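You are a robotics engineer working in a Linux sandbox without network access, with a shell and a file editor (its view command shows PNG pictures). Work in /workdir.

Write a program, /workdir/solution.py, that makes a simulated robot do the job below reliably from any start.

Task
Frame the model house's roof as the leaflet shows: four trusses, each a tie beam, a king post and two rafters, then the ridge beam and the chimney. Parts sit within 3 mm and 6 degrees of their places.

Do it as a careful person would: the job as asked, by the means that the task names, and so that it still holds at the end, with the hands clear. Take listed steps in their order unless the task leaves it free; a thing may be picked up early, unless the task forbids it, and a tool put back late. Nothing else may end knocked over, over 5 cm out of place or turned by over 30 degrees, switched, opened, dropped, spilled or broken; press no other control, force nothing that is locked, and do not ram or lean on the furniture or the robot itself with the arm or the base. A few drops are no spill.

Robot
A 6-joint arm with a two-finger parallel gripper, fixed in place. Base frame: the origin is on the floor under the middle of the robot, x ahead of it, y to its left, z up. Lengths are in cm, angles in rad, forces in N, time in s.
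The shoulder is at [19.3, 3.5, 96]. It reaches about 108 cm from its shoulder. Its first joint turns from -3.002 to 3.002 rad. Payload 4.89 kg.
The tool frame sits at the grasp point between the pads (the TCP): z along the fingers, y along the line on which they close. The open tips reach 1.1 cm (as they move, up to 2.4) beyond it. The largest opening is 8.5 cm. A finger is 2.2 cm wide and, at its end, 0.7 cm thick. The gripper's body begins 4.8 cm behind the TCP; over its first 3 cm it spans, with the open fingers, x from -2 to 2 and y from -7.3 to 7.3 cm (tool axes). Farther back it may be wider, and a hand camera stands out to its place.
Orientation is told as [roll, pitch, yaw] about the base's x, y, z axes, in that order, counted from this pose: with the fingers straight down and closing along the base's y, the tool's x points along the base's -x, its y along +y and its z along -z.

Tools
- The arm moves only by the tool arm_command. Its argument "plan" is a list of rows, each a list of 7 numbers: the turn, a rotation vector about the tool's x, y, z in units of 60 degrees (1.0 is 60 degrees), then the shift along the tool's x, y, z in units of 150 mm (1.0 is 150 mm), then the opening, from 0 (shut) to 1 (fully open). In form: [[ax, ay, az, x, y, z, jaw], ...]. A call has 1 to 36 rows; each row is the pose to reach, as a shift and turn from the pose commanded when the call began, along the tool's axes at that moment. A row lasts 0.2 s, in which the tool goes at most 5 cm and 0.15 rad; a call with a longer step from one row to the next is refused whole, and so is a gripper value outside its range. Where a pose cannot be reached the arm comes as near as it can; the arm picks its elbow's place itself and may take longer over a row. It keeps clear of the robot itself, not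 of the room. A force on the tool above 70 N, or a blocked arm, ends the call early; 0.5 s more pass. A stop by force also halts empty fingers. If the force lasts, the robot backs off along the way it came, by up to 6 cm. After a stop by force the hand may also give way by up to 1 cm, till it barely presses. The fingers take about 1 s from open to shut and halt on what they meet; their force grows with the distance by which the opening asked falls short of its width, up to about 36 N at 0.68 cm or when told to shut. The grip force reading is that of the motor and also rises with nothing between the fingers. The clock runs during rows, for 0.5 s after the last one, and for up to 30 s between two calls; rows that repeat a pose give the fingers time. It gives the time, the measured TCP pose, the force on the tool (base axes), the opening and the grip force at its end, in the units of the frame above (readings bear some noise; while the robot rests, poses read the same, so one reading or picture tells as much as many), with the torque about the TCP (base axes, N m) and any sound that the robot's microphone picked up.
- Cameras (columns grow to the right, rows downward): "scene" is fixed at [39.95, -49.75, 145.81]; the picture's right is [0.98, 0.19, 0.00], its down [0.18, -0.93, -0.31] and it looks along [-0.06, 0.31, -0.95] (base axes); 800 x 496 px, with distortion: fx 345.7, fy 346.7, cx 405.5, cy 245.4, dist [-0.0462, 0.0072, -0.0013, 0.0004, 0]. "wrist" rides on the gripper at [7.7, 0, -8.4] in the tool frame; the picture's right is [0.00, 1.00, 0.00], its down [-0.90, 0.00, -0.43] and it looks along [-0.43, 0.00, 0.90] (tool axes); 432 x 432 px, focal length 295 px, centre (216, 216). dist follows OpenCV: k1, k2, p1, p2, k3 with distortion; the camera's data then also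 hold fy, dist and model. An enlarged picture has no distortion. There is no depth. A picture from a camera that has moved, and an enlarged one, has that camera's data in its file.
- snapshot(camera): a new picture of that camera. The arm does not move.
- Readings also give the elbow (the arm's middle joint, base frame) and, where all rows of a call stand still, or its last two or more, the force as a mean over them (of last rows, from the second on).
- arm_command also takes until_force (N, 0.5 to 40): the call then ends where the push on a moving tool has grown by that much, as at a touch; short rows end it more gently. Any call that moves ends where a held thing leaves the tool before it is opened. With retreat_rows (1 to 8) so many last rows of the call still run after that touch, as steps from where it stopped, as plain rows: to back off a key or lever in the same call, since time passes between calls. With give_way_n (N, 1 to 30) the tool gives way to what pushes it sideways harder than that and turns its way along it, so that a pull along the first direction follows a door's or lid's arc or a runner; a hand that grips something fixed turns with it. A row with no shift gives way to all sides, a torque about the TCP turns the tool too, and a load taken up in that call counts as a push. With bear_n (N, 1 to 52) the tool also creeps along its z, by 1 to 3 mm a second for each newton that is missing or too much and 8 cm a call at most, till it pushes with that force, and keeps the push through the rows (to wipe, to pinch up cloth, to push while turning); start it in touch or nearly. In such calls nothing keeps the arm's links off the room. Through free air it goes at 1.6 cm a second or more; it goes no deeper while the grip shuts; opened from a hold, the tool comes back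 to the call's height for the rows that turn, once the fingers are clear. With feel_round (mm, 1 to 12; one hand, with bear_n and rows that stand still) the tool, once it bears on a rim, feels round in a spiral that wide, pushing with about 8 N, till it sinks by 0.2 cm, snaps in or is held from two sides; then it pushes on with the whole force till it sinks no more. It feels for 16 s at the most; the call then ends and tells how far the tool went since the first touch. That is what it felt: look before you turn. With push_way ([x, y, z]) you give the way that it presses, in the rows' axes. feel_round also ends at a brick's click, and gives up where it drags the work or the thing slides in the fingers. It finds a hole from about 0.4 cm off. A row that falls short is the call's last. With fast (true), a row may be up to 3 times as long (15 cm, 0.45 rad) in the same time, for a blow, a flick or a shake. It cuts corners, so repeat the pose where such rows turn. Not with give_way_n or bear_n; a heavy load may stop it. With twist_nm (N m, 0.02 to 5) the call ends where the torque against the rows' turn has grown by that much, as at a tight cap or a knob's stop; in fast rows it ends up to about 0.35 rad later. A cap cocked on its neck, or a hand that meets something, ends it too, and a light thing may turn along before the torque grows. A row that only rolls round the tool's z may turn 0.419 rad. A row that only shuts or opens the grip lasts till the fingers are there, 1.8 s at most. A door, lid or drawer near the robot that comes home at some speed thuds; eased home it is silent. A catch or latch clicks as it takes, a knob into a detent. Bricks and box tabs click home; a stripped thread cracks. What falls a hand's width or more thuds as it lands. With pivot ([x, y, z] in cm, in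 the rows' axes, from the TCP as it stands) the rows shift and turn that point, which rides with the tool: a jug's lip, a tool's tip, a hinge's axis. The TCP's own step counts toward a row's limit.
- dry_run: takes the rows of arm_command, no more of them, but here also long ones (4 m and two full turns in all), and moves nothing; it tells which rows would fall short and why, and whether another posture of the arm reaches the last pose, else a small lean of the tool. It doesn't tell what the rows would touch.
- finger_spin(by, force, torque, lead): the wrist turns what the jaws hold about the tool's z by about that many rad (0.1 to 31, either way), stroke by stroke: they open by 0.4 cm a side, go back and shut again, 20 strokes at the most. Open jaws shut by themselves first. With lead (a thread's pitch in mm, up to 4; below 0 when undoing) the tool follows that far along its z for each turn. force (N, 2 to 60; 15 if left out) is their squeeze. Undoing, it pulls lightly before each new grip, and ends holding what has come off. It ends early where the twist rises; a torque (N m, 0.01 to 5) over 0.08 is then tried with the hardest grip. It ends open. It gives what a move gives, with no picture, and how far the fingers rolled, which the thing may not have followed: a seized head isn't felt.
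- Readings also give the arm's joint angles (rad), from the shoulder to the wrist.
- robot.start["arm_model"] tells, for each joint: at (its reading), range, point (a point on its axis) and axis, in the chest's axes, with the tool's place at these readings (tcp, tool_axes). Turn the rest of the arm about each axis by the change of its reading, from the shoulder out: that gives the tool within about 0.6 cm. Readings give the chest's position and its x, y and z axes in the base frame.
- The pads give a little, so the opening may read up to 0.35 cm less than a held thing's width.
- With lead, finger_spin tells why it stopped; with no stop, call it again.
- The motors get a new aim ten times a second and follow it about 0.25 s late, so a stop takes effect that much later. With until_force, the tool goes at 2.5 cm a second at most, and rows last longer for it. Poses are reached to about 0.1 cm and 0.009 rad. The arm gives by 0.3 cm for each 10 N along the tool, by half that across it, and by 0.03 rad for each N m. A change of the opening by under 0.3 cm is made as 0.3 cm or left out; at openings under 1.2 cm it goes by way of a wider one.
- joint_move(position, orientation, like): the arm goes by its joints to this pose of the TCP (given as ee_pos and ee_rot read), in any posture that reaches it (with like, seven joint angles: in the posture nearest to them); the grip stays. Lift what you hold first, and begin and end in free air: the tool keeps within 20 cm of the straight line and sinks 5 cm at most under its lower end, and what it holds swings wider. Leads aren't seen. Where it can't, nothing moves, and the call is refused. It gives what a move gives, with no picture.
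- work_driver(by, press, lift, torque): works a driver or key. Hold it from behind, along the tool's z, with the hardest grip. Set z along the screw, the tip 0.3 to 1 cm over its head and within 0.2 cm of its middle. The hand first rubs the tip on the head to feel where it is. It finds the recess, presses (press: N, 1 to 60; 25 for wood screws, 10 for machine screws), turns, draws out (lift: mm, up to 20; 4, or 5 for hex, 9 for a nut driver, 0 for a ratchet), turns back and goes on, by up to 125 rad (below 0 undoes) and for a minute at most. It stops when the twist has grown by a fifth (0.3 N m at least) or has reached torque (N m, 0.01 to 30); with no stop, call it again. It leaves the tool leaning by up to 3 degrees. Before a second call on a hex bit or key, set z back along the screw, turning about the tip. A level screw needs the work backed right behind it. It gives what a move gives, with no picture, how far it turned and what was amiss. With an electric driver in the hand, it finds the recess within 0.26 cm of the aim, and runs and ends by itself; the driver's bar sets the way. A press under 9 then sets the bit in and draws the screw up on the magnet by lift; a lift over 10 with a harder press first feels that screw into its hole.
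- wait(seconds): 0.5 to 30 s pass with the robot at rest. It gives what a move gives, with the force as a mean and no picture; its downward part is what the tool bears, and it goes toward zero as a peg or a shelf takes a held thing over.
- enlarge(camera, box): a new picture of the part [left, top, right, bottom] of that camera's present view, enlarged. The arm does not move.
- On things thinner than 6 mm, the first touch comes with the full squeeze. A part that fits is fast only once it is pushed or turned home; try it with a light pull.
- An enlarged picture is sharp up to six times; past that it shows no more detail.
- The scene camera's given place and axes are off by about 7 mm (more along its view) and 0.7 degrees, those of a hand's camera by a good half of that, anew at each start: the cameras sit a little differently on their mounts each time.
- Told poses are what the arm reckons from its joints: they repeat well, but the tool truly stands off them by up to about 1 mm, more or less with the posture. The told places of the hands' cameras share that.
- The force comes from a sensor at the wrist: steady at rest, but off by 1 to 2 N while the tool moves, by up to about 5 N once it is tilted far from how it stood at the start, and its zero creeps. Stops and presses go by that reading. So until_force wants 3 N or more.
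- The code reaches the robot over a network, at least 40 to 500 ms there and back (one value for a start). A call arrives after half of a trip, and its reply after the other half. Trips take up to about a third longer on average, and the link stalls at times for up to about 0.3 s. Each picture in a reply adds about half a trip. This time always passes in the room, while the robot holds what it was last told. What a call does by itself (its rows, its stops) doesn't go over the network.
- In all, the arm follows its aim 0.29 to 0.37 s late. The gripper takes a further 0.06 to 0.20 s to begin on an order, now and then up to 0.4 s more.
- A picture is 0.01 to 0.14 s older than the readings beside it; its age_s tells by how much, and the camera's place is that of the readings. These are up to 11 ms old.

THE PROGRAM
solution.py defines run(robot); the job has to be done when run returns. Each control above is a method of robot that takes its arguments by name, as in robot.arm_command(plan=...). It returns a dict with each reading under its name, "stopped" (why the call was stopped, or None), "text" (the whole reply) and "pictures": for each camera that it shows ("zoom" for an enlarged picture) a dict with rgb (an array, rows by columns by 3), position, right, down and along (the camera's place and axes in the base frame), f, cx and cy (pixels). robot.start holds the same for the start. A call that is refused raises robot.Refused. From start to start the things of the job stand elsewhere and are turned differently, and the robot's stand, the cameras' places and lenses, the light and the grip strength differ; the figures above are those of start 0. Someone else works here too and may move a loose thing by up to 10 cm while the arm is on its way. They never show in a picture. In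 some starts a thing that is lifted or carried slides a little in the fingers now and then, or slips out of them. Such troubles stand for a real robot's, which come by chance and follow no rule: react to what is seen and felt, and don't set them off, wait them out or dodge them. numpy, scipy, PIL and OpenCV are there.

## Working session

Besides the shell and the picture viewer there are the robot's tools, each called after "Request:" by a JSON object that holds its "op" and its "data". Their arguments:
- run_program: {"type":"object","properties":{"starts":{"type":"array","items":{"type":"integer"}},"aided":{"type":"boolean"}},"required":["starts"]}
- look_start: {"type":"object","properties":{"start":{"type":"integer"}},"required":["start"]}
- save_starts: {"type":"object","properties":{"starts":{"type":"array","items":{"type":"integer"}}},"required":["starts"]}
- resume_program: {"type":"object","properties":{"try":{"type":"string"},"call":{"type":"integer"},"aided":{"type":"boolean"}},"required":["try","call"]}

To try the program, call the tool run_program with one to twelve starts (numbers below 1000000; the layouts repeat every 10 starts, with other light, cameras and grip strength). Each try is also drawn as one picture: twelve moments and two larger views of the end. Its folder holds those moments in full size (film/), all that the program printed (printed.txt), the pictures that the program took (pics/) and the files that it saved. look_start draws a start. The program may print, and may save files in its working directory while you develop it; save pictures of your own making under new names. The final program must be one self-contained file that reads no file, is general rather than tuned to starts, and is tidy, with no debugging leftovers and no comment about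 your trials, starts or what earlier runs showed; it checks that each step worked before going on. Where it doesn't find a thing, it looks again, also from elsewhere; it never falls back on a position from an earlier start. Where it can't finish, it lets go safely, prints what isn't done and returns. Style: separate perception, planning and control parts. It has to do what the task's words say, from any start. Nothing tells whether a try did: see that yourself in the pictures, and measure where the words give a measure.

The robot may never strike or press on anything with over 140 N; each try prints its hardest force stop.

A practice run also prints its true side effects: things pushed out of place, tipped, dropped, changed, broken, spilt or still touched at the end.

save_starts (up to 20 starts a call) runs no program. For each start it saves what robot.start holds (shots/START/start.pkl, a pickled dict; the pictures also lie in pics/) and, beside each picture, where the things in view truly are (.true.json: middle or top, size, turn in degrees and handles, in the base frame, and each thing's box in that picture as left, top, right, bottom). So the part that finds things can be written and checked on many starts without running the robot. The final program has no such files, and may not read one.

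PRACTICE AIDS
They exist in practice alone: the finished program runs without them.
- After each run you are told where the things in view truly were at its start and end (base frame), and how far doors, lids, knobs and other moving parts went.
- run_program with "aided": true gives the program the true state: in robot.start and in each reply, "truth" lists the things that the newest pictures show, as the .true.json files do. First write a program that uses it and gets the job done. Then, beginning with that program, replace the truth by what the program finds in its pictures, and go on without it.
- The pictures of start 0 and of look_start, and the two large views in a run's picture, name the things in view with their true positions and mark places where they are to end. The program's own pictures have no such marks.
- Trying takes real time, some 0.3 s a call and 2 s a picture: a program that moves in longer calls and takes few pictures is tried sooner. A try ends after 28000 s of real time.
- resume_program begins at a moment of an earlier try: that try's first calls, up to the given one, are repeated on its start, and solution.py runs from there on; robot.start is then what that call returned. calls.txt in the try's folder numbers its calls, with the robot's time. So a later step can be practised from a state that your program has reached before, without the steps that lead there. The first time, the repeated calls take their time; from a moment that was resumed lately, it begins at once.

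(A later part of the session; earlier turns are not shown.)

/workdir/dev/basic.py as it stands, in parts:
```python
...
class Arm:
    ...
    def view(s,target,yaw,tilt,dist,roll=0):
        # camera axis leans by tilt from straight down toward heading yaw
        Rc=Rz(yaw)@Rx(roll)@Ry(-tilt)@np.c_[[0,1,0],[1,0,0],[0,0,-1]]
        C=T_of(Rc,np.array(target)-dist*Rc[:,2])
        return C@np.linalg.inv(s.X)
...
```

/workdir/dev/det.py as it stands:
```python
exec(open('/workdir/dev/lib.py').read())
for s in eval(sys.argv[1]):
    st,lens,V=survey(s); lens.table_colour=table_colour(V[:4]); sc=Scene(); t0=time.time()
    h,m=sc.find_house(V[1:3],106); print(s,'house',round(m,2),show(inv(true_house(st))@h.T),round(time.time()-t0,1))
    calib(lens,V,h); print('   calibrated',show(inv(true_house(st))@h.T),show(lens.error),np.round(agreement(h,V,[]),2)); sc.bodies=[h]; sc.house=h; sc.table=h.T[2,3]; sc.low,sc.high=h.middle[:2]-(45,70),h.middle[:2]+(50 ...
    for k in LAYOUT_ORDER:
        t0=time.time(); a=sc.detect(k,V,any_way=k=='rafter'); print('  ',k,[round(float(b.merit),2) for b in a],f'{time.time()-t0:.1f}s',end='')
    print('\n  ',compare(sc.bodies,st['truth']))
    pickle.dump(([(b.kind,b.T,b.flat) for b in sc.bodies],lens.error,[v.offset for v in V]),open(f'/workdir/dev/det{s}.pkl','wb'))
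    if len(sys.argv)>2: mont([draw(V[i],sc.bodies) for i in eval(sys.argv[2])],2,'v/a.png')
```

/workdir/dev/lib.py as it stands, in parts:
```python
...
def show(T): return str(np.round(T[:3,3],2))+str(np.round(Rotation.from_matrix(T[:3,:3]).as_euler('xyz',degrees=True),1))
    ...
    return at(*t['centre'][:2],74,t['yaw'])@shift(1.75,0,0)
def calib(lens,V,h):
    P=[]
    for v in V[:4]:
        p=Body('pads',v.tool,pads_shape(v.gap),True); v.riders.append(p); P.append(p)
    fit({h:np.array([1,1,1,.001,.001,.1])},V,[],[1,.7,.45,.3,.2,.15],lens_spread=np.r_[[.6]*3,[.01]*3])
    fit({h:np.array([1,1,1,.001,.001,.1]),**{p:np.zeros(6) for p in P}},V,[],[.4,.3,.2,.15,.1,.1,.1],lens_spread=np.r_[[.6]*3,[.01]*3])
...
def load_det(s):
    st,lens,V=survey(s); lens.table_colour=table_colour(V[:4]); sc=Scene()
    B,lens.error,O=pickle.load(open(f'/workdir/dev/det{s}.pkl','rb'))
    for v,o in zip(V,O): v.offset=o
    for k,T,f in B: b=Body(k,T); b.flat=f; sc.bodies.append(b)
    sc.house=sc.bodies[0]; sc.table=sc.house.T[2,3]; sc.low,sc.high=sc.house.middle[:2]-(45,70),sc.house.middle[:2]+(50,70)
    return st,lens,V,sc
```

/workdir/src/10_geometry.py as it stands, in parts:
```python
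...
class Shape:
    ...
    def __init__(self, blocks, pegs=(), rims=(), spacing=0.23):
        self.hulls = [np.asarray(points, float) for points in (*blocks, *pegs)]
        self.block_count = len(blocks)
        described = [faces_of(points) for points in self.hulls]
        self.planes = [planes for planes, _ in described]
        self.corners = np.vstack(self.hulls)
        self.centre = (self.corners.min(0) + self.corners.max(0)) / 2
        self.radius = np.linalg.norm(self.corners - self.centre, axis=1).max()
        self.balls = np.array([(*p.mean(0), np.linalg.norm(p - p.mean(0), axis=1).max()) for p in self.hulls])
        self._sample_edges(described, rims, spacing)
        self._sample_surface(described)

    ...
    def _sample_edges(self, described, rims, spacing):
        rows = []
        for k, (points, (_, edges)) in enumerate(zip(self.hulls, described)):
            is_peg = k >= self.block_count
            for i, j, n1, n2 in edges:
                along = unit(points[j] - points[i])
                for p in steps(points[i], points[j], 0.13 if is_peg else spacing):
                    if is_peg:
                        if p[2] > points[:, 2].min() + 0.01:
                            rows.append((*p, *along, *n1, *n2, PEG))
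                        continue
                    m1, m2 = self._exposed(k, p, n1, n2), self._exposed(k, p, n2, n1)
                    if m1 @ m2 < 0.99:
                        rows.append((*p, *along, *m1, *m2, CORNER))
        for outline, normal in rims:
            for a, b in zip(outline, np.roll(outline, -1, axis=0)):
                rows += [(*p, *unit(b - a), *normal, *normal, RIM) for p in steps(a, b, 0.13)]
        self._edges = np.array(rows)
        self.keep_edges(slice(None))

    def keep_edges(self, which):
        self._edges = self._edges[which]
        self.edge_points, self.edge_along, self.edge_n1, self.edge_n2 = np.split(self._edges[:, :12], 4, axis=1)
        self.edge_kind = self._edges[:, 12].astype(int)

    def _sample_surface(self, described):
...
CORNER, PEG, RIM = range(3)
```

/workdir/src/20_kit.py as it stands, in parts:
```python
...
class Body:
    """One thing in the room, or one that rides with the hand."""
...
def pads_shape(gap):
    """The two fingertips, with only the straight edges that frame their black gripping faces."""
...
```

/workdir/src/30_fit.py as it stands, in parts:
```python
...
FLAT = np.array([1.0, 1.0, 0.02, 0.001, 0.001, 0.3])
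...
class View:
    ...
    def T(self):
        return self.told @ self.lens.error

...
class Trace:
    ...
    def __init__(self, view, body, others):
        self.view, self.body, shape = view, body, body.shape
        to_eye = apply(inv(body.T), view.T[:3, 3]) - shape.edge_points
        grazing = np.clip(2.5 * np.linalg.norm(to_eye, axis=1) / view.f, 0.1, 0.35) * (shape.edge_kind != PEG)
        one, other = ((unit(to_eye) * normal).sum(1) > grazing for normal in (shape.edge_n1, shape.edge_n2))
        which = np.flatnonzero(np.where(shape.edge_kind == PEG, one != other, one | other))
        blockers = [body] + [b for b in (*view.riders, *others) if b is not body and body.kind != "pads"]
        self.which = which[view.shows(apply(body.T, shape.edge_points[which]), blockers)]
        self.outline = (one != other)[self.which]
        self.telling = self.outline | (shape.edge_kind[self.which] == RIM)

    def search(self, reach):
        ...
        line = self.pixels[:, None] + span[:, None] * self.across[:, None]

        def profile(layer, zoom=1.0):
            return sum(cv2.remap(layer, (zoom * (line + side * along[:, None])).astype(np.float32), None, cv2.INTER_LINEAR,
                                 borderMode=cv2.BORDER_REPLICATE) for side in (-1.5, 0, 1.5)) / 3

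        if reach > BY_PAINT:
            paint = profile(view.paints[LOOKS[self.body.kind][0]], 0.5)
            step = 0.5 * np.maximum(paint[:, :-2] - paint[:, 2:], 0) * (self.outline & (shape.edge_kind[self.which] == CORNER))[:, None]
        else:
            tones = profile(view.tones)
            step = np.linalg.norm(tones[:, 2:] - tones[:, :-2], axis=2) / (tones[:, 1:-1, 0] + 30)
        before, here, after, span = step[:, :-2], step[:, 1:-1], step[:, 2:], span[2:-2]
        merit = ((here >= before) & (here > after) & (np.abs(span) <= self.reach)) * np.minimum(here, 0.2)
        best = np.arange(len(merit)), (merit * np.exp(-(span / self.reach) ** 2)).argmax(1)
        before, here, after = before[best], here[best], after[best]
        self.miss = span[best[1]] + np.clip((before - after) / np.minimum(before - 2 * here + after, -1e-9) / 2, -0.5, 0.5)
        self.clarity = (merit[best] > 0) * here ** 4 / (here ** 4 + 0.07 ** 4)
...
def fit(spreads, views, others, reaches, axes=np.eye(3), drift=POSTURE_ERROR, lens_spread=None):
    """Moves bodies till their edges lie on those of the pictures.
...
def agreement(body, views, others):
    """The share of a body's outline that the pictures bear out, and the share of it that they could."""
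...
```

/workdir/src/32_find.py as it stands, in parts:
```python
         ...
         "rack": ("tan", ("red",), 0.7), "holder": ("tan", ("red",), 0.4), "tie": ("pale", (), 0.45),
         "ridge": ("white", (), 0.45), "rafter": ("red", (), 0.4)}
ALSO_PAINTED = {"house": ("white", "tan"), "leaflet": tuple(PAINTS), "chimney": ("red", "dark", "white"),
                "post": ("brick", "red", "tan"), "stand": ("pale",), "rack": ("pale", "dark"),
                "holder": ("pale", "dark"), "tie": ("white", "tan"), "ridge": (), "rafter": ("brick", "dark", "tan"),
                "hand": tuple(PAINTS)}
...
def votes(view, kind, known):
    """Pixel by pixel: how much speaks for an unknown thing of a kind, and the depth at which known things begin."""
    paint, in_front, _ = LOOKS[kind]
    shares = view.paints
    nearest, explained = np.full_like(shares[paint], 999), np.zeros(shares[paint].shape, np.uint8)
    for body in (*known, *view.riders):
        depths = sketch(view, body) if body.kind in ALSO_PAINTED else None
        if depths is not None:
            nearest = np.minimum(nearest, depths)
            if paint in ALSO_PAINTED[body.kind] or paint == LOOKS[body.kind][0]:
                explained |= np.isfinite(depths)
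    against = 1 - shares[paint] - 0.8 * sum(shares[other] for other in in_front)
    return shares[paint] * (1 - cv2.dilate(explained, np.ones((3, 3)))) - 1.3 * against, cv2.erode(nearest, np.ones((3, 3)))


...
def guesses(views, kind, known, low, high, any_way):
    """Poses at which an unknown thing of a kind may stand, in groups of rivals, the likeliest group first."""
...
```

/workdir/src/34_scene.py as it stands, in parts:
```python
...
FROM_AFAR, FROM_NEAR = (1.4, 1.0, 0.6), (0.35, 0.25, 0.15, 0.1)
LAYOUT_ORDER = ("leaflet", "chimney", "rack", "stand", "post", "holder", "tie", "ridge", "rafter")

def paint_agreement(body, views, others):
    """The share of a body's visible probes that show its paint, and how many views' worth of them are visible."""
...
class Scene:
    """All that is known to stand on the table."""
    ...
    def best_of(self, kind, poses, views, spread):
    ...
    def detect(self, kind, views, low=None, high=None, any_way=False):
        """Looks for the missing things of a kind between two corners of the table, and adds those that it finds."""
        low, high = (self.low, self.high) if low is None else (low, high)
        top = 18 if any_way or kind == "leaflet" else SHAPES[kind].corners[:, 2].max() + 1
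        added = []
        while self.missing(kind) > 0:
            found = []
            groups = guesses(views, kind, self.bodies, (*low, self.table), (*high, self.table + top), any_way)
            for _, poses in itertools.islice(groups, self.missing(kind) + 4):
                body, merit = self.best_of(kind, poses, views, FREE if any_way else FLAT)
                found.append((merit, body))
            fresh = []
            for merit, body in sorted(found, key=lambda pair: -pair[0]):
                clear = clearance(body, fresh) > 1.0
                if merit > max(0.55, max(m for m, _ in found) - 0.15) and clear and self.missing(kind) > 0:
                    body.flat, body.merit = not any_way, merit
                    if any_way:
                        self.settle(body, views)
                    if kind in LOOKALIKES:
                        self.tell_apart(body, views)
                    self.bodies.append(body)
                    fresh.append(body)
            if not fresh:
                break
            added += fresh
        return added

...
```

View /workdir/v/a.png

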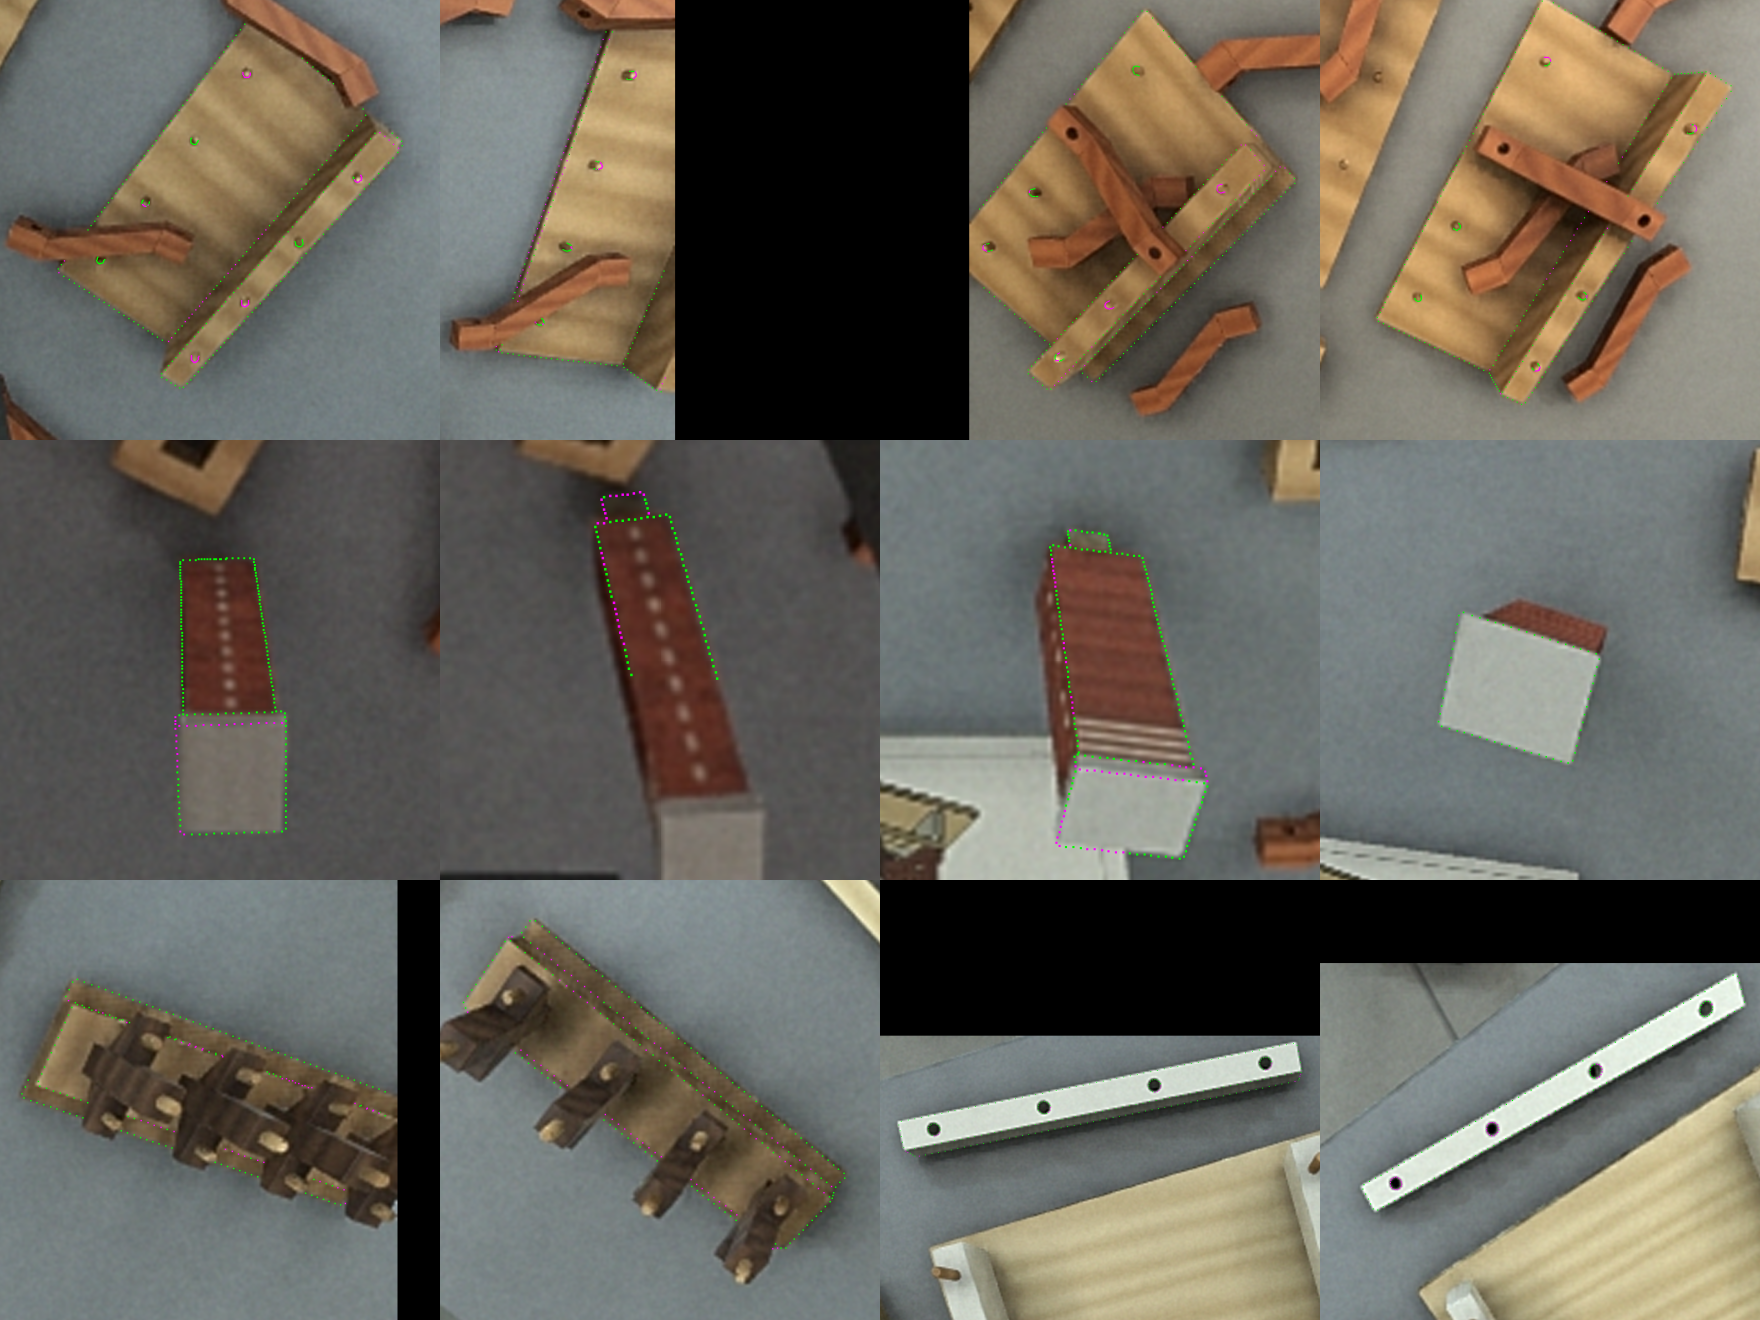

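```bash
cd /workdir && export OMP_NUM_THREADS=1 OPENBLAS_NUM_THREADS=1 && python3 - <<'E'
def sub(f,*pairs):
    s=open(f).read()
    for a,b in pairs:
        assert a in s,(f,a)
        s=s.replace(a,b)
    open(f,'w').write(s)
open('/workdir/dev/sub.py','w').write('''def sub(f,*pairs):
    f='/workdir/'+f; s=open(f).read()
    for a,b in pairs:
        assert a in s,(f,a)
        s=s.replace(a,b)
    open(f,'w').write(s)
def between(f,a,b,new):
    f='/workdir/'+f; s=open(f).read(); i=s.index(a); j=s.index(b,i) if b else len(s)
    open(f,'w').write(s[:i]+new+s[j:])
''')
sub('/workdir/src/10_geometry.py',
 ("rows.append((*p, *along, *n1, *n2, PEG))","rows.append((*p, *along, *n1, *n2, PEG, k))"),
 ("rows.append((*p, *along, *m1, *m2, CORNER))","rows.append((*p, *along, *m1, *m2, CORNER, k))"),
 ("*normal, *normal, RIM) for","*normal, *normal, RIM, 0) for"),
 ("        self.edge_kind = self._edges[:, 12].astype(int)\n","        self.edge_kind, self.edge_hull = self._edges[:, 12:].astype(int).T\n"),
 ("        self._sample_edges(described, rims, spacing)\n","        self.thickness = np.array([np.ptp(points, axis=0).min() for points in self.hulls])\n        self._sample_edges(described, rims, spacing)\n"))
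sub('/workdir/src/30_fit.py',
 ("        grazing = np.clip(2.5 * np.linalg.norm(to_eye, axis=1) / view.f, 0.1, 0.35) * (shape.edge_kind != PEG)\n",
  "        thickness = shape.thickness[shape.edge_hull] * view.f / np.linalg.norm(to_eye, axis=1)\n        grazing = np.clip(3 / thickness, 0.06, 0.3) * (shape.edge_kind != PEG)\n"),
 ("            step = 0.5 * np.maximum(paint[:, :-2] - paint[:, 2:], 0) * (self.outline & (shape.edge_kind[self.which] == CORNER))[:, None]\n",
  "            painted = (shape.edge_hull == 0) if self.body.kind in TWO_TONED else shape.edge_kind == CORNER\n            step = 0.5 * np.maximum(paint[:, :-2] - paint[:, 2:], 0) * (self.outline & painted[self.which])[:, None]\n"))
sub('/workdir/src/32_find.py',
 ('"rafter": ("red", (), 0.4)}','"rafter": ("red", (), 0.4), "pads": ("black", (), 0)}\nTWO_TONED = ("house", "leaflet", "chimney")'),
 ("if body.kind in ALSO_PAINTED else None","if body.kind != \"pads\" else None"))
sub('/workdir/src/34_scene.py',('"rack", "stand", "post",','"rack", "post", "stand",'),("max(0.55,","max(0.5,"))
s=open('/workdir/dev/lib.py').read(); i=s.index('def calib'); j=s.index('NAMES=')
s=s[:i]+'''def calib0(lens,V):
    P=[]
    for v in V[:4]:
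        p=Body('pads',v.tool,pads_shape(v.gap),True); v.riders.append(p); P.append(p)
    fit({p:np.zeros(6) for p in P},V[:4],[],[1.5,1.2,1,.6,.3,.2,.1,.1],lens_spread=np.r_[[.6]*3,[.0]*3])
    return P
def calib(lens,V,h,P):
    fit({h:np.array([1,1,1,.001,.001,.1])},V,[],[1.4,1,.6],drift=0)
    fit({h:np.array([1,1,1,.001,.001,.1]),**{p:np.zeros(6) for p in P}},V,[],[.45,.45,.35,.3,.2,.15,.1,.1,.1],lens_spread=np.r_[[.3]*3,[.01]*3])
'''+s[j:]
open('/workdir/dev/lib.py','w').write(s)
sub('/workdir/dev/det.py',("sc=Scene(); t0","sc=Scene(); P=calib0(lens,V); e=lens.error[:3,3]; t0"),("calib(lens,V,h);","calib(lens,V,h,P);"),("show(lens.error),","show(lens.error),e,"))
E
cat > dev/t.py <<'E'
exec(open('/workdir/dev/lib.py').read())
for s in (12,24,9):
  st,lens,V,sc=load_det(s)
  for k in ('ridge',):
    for sco,g in itertools.islice(guesses(V,k,sc.bodies,(*sc.low,sc.table),(*sc.high,sc.table+2),False),6):
        b,m=sc.best_of(k,g,V,FLAT); print(s,k,round(sco,2),show(g[0]),show(b.T),round(m,2),np.round(agreement(b,V,sc.bodies),2),np.round(paint_agreement(b,V,sc.bodies),2))
E
python3 dev/t.py
```

```text
12 ridge 0.85 [36.53 29.73 74.93][  0.    0.  142.6] [36.42 29.58 74.94][  0.  -0. 143.] 0.53 [0.33 6.43] [0.82 3.58]
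12 ridge 0.56 [39.23 27.48 74.93][  0.    0.  142.6] [38.49 27.87 74.95][  0.    0.  143.6] 0.4 [0.18 5.99] [0.73 3.54]
12 ridge 0.45 [34.28 31.08 74.93][  0.    0.  142.6] [34.64 30.63 74.94][  0.    0.  141.9] 0.45 [0.32 5.95] [0.65 3.15]
12 ridge 0.44 [ 58.58 108.03  74.93][  0.    0.  156.8] [ 58.11 106.58  74.93][  0.   -0.  145.3] 0.39 [0.12 1.33] [0.79 0.77]
12 ridge 0.4 [ 52.28 -10.77  74.93][ 0.   0.  39.2] [ 53.69 -11.93  74.93][ 0.  -0.  54.2] 0.33 [0.05 1.78] [0.76 1.  ]
12 ridge 0.4 [ 61.28 107.58  74.93][  0.    0.  160.4] [ 62.66 105.86  74.93][ -0.  -0. 160.] 0.39 [0.09 1.06] [0.84 0.58]
24 ridge 0.72 [37.99 -7.45 74.9 ][ 0.   0.  85.5] [37.36 -7.44 74.9 ][-0.  -0.  80.3] 0.42 [0.1  0.76] [0.98 0.44]
24 ridge 0.72 [ 47.44 -20.5   74.9 ][   0.     0.  -178.2] [ 46.66 -19.96  74.9 ][  0.    0.  174.4] 0.41 [0.03 1.81] [0.98 0.94]
24 ridge 0.72 [45.64 -4.3  74.9 ][  0.    0.  135.4] [45.62 -3.91 74.9 ][  0.   -0.  134.9] 0.5 [0.19 2.04] [0.96 1.17]
24 ridge 0.72 [47.89 -6.55 74.9 ][  0.    0.  135.4] [49.15 -7.32 74.9 ][  0.    0.  135.1] 0.49 [0.18 2.07] [0.95 1.21]
24 ridge 0.72 [ 51.49 -20.5   74.9 ][   0.     0.  -178.2] [ 52.8  -21.05  74.9 ][-0.   0.  -0.8] 0.42 [0.05 1.91] [0.98 1.  ]
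24 ridge 0.72 [50.59 -9.25 74.9 ][  0.    0.  135.4] [49.16 -7.32 74.9 ][  0.    0.  135.1] 0.49 [0.19 2.06] [0.95 1.21]
9 ridge 0.54 [45.19 38.5  74.84][  0.    0.  146.1] [45.5  38.36 74.86][  0.   -0.  148.9] 0.67 [0.66 6.84] [0.69 4.  ]
9 ridge 0.43 [47.44 37.15 74.84][  0.    0.  146.1] [48.98 36.26 74.85][  0.   -0.  148.8] 0.48 [0.38 7.23] [0.63 3.94]
9 ridge 0.38 [42.49 40.3  74.84][  0.    0.  146.1] [42.43 39.98 74.86][  0.    0.  150.3] 0.42 [0.25 6.94] [0.67 3.77]
9 ridge 0.25 [49.69 35.8  74.84][  0.    0.  146.1] [49.69 35.83 74.84][  0.    0.  148.6] 0.49 [0.42 7.01] [0.6 3.9]
```

```bash
cd /workdir && export OMP_NUM_THREADS=1 OPENBLAS_NUM_THREADS=1 && python3 - <<'E'
exec(open('/workdir/dev/sub.py').read())
sub('src/32_find.py',
 ('''    against = 1 - shares[paint] - 0.8 * sum(shares[other] for other in in_front)
    return shares[paint] * (1 -''','''    share = shares[paint]
    if kind == "ridge":
        width = int(2 * view.f / (view.T[2, 3] - known[0].T[2, 3])) + 2
        share = cv2.morphologyEx(share, cv2.MORPH_TOPHAT, np.ones((width, width)))
    against = 1 - share - 0.8 * sum(shares[other] for other in in_front)
    return share * (1 -'''))
E
(python3 dev/det.py "[1,12,13,24,25]" > /tmp/a.txt & python3 dev/det.py "[26,17,18,9,20]" > /tmp/b.txt; wait; cat /tmp/a.txt /tmp/b.txt)
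```

```text
1 house 0.76 [-0.07 -0.02  0.03][-0.1  0.1 -0.3] 1.5
   calibrated [0.02 0.05 0.05][ 0.1  0.1 -0.3] [-0.19 -0.38 -0.75][0.2 0.1 0. ] [-0.168 -0.416 -0.73 ] [ 0.76 18.25]
   leaflet [0.9] 1.7s   chimney [0.81] 0.4s   rack [0.72, 0.65] 2.1s   post [0.71, 0.71, 0.68, 0.67] 1.4s   stand [0.68] 0.9s   holder [0.74] 0.3s   tie [0.81, 0.78, 0.78, 0.77] 2.0s   ridge [0.73] 0.6s   rafter [0.86, 0.85, 0.83, 0.79, 0.74, 0.64] 8.9s
   ['rafter [40.7, 43.4, 74.7] d=11.45 dy=-49 tilt 104/90 m=0.79', 'rafter [15.6, 53.7, 74.7] d=8.63 dy=16 tilt 95/90 m=0.83']
12 house 0.73 [-0.14 -0.11  0.22][ 0.  -0.  -0.4] 1.3
   calibrated [ 0.05 -0.01  0.18][-0.1 -0.2  0.1] [-0.08  0.11 -0.2 ][-0.1  0.1 -0.5] [-0.018  0.136 -0.218] [ 0.84 14.93]
   leaflet [0.86] 1.3s   chimney [0.84] 0.4s   rack [0.76, 0.62] 2.2s   post [0.85, 0.75, 0.75, 0.68] 1.9s   stand [0.77] 0.8s   holder [0.8] 0.3s   tie [0.84, 0.83, 0.83, 0.8] 2.0s   ridge [0.53] 1.0s   rafter [0.91, 0.86, 0.81, 0.77, 0.87, 0.84, 0.81, 0.78] 6.4s
   ['flip']
13 house 0.77 [ 0.11 -0.16 -0.04][-0.  -0.1 -0.1] 1.3
   calibrated [ 0.08 -0.07  0.08][-0.1 -0.1 -0.3] [ 0.21  0.05 -0.43][-0.2  0.1  0.2] [ 0.212  0.084 -0.432] [ 0.77 16.82]
   leaflet [0.86] 1.4s   chimney [0.82] 0.4s   rack [0.69, 0.63] 2.0s   post [0.77, 0.77, 0.75, 0.72] 1.0s   stand [0.81] 0.8s   holder [0.69] 0.3s   tie [0.79, 0.78, 0.77, 0.76] 1.6s   ridge [0.74] 1.1s   rafter [0.86, 0.81, 0.77, 0.76, 0.87, 0.79, 0.59, 0.55] 10.6s
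   ['rafter [38.7, 81.8, 75.0] d=2.79 dy=61 tilt 83/87 m=0.55']
24 house 0.77 [-0.34  0.04  0.12][0.  0.2 0. ] 1.4
   calibrated [ 0.   -0.03  0.12][-0.2  0.1 -0. ] [-0.24 -0.34 -0.05][ 0.  -0.5 -0.1] [-0.342 -0.348 -0.047] [ 0.85 17.2 ]
   leaflet [0.88] 1.3s   chimney [0.72] 0.5s   rack [0.77, 0.72] 2.1s   post [0.86, 0.83, 0.83, 0.81] 1.1s   stand [0.8] 0.7s   holder [0.88] 0.3s   tie [0.91, 0.88, 0.87, 0.85] 2.0s   ridge [0.84] 1.2s   rafter [0.92, 0.9, 0.89, 0.85, 0.87, 0.86, 0.84, 0.81] 7.1s
   []
25 house 0.82 [-0.05  0.09  0.01][ 0.1  0.  -0.4] 1.3
   calibrated [-0.03 -0.07  0.  ][-0.1  0.1 -0.4] [-0.3   0.18 -0.19][ 0.3 -0.1  0. ] [-0.315  0.128 -0.172] [ 0.81 17.47]
   leaflet [0.84] 1.4s   chimney [0.88] 0.6s   rack [0.76, 0.7] 2.0s   post [0.76, 0.74, 0.68, 0.78] 2.0s   stand [] 0.1s   holder [0.8] 0.4s   tie [0.83, 0.79, 0.78, 0.78] 1.8s   ridge [0.66] 0.9s   rafter [0.89, 0.88, 0.84, 0.82, 0.77, 0.74, 0.72, 0.72] 7.9s
   ['rafter [17.5, 56.1, 74.7] d=0.35 dy=2 tilt 74/90 m=0.72']
26 house 0.83 [-0.04  0.06  0.04][ 0.  -0.  -0.1] 1.5
   calibrated [0.01 0.   0.1 ][-0.1 -0.1 -0.2] [0.28 0.13 0.2 ][ 0.  -0.1  0.1] [0.258 0.12  0.203] [ 0.83 16.52]
   leaflet [0.87] 1.3s   chimney [0.86] 0.5s   rack [0.69, 0.69] 2.3s   post [0.87, 0.81, 0.81, 0.8] 1.2s   stand [0.84] 0.8s   holder [0.83] 0.3s   tie [0.9, 0.83, 0.79, 0.74] 2.4s   ridge [0.79] 0.9s   rafter [0.9, 0.89, 0.88, 0.82, 0.81, 0.78, 0.77, 0.76] 7.4s
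   []
17 house 0.83 [-0.08  0.22  0.11][ 0.1 -0.  -0.1] 1.4
   calibrated [-0.09  0.04  0.1 ][ 0.1  0.  -0.2] [-0.32 -0.24 -0.61][0.3 0.1 0.1] [-0.314 -0.29  -0.6  ] [ 0.85 15.68]
   leaflet [0.87] 1.4s   chimney [0.79] 0.3s   rack [0.75, 0.64] 2.1s   post [0.8, 0.77, 0.76, 0.63] 1.9s   stand [0.79] 0.8s   holder [0.84] 0.3s   tie [0.88, 0.84, 0.82, 0.81] 1.8s   ridge [0.76] 1.1s   rafter [0.89, 0.89, 0.81, 0.81, 0.85, 0.84, 0.79, 0.86] 10.7s
   ['flip', 'post [64.9, 16.1, 79.5] d=0.22 dy=10 tilt 0/0 m=0.63']
18 house 0.88 [0.15 0.03 0.07][ 0.  -0.2 -0.5] 1.3
   calibrated [-0.04 -0.03  0.11][-0.1 -0.1 -0.4] [-0.25  0.28  0.16][ 0.2  0.3 -0. ] [-0.179  0.243  0.169] [ 0.87 14.92]
   leaflet [0.87] 1.4s   chimney [0.81] 0.4s   rack [0.75, 0.72] 1.6s   post [0.8, 0.79, 0.77, 0.65] 1.5s   stand [0.82] 0.8s   holder [0.85] 0.2s   tie [0.9, 0.84, 0.83, 0.83] 1.8s   ridge [0.79] 1.2s   rafter [0.93, 0.9, 0.88, 0.82, 0.79, 0.7, 0.91, 0.88] 6.9s
   []
9 house 0.81 [-0.3   0.1   0.06][ 0.   0.2 -0.1] 1.4
   calibrated [0.05 0.02 0.09][-0.1  0.1 -0.4] [ 0.14 -0.18 -0.69][ 0.1 -0.5  0.1] [ 0.033 -0.187 -0.685] [ 0.84 17.9 ]
   leaflet [0.88] 1.2s   chimney [] 0.3s   rack [0.71] 1.9s   post [0.82, 0.79, 0.77, 0.75] 1.1s   stand [0.74] 0.8s   holder [0.8] 0.8s   tie [0.83, 0.82, 0.82, 0.79] 1.6s   ridge [0.7] 0.7s   rafter [0.87, 0.84, 0.84, 0.63, 0.59, 0.5, 0.83, 0.82] 9.4s
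   ['rafter [59.0, 80.1, 74.7] d=0.21 dy=-176 tilt 114/90 m=0.50', 'rafter [26.8, 94.4, 75.3] d=0.78 dy=30 tilt 25/90 m=0.63']
20 house 0.84 [-0.32  0.19  0.11][0.1 0.1 0.3] 1.3
   calibrated [-0.19  0.09  0.12][0.1 0.1 0.1] [ 0.17 -0.37  0.06][ 0.1 -0.3  0.1] [ 0.108 -0.397  0.065] [ 0.8  15.86]
   leaflet [0.84] 1.4s   chimney [] 0.3s   rack [0.68, 0.66] 1.6s   post [0.74, 0.73, 0.71, 0.69] 1.0s   stand [0.69] 0.7s   holder [0.76] 0.3s   tie [0.8, 0.76, 0.75, 0.74] 1.8s   ridge [0.71] 1.1s   rafter [0.85, 0.82, 0.82, 0.78, 0.76, 0.7, 0.65, 0.62] 8.5s
   ['rafter [48.9, 29.4, 75.3] d=0.43 dy=1 tilt 82/87 m=0.85']
```

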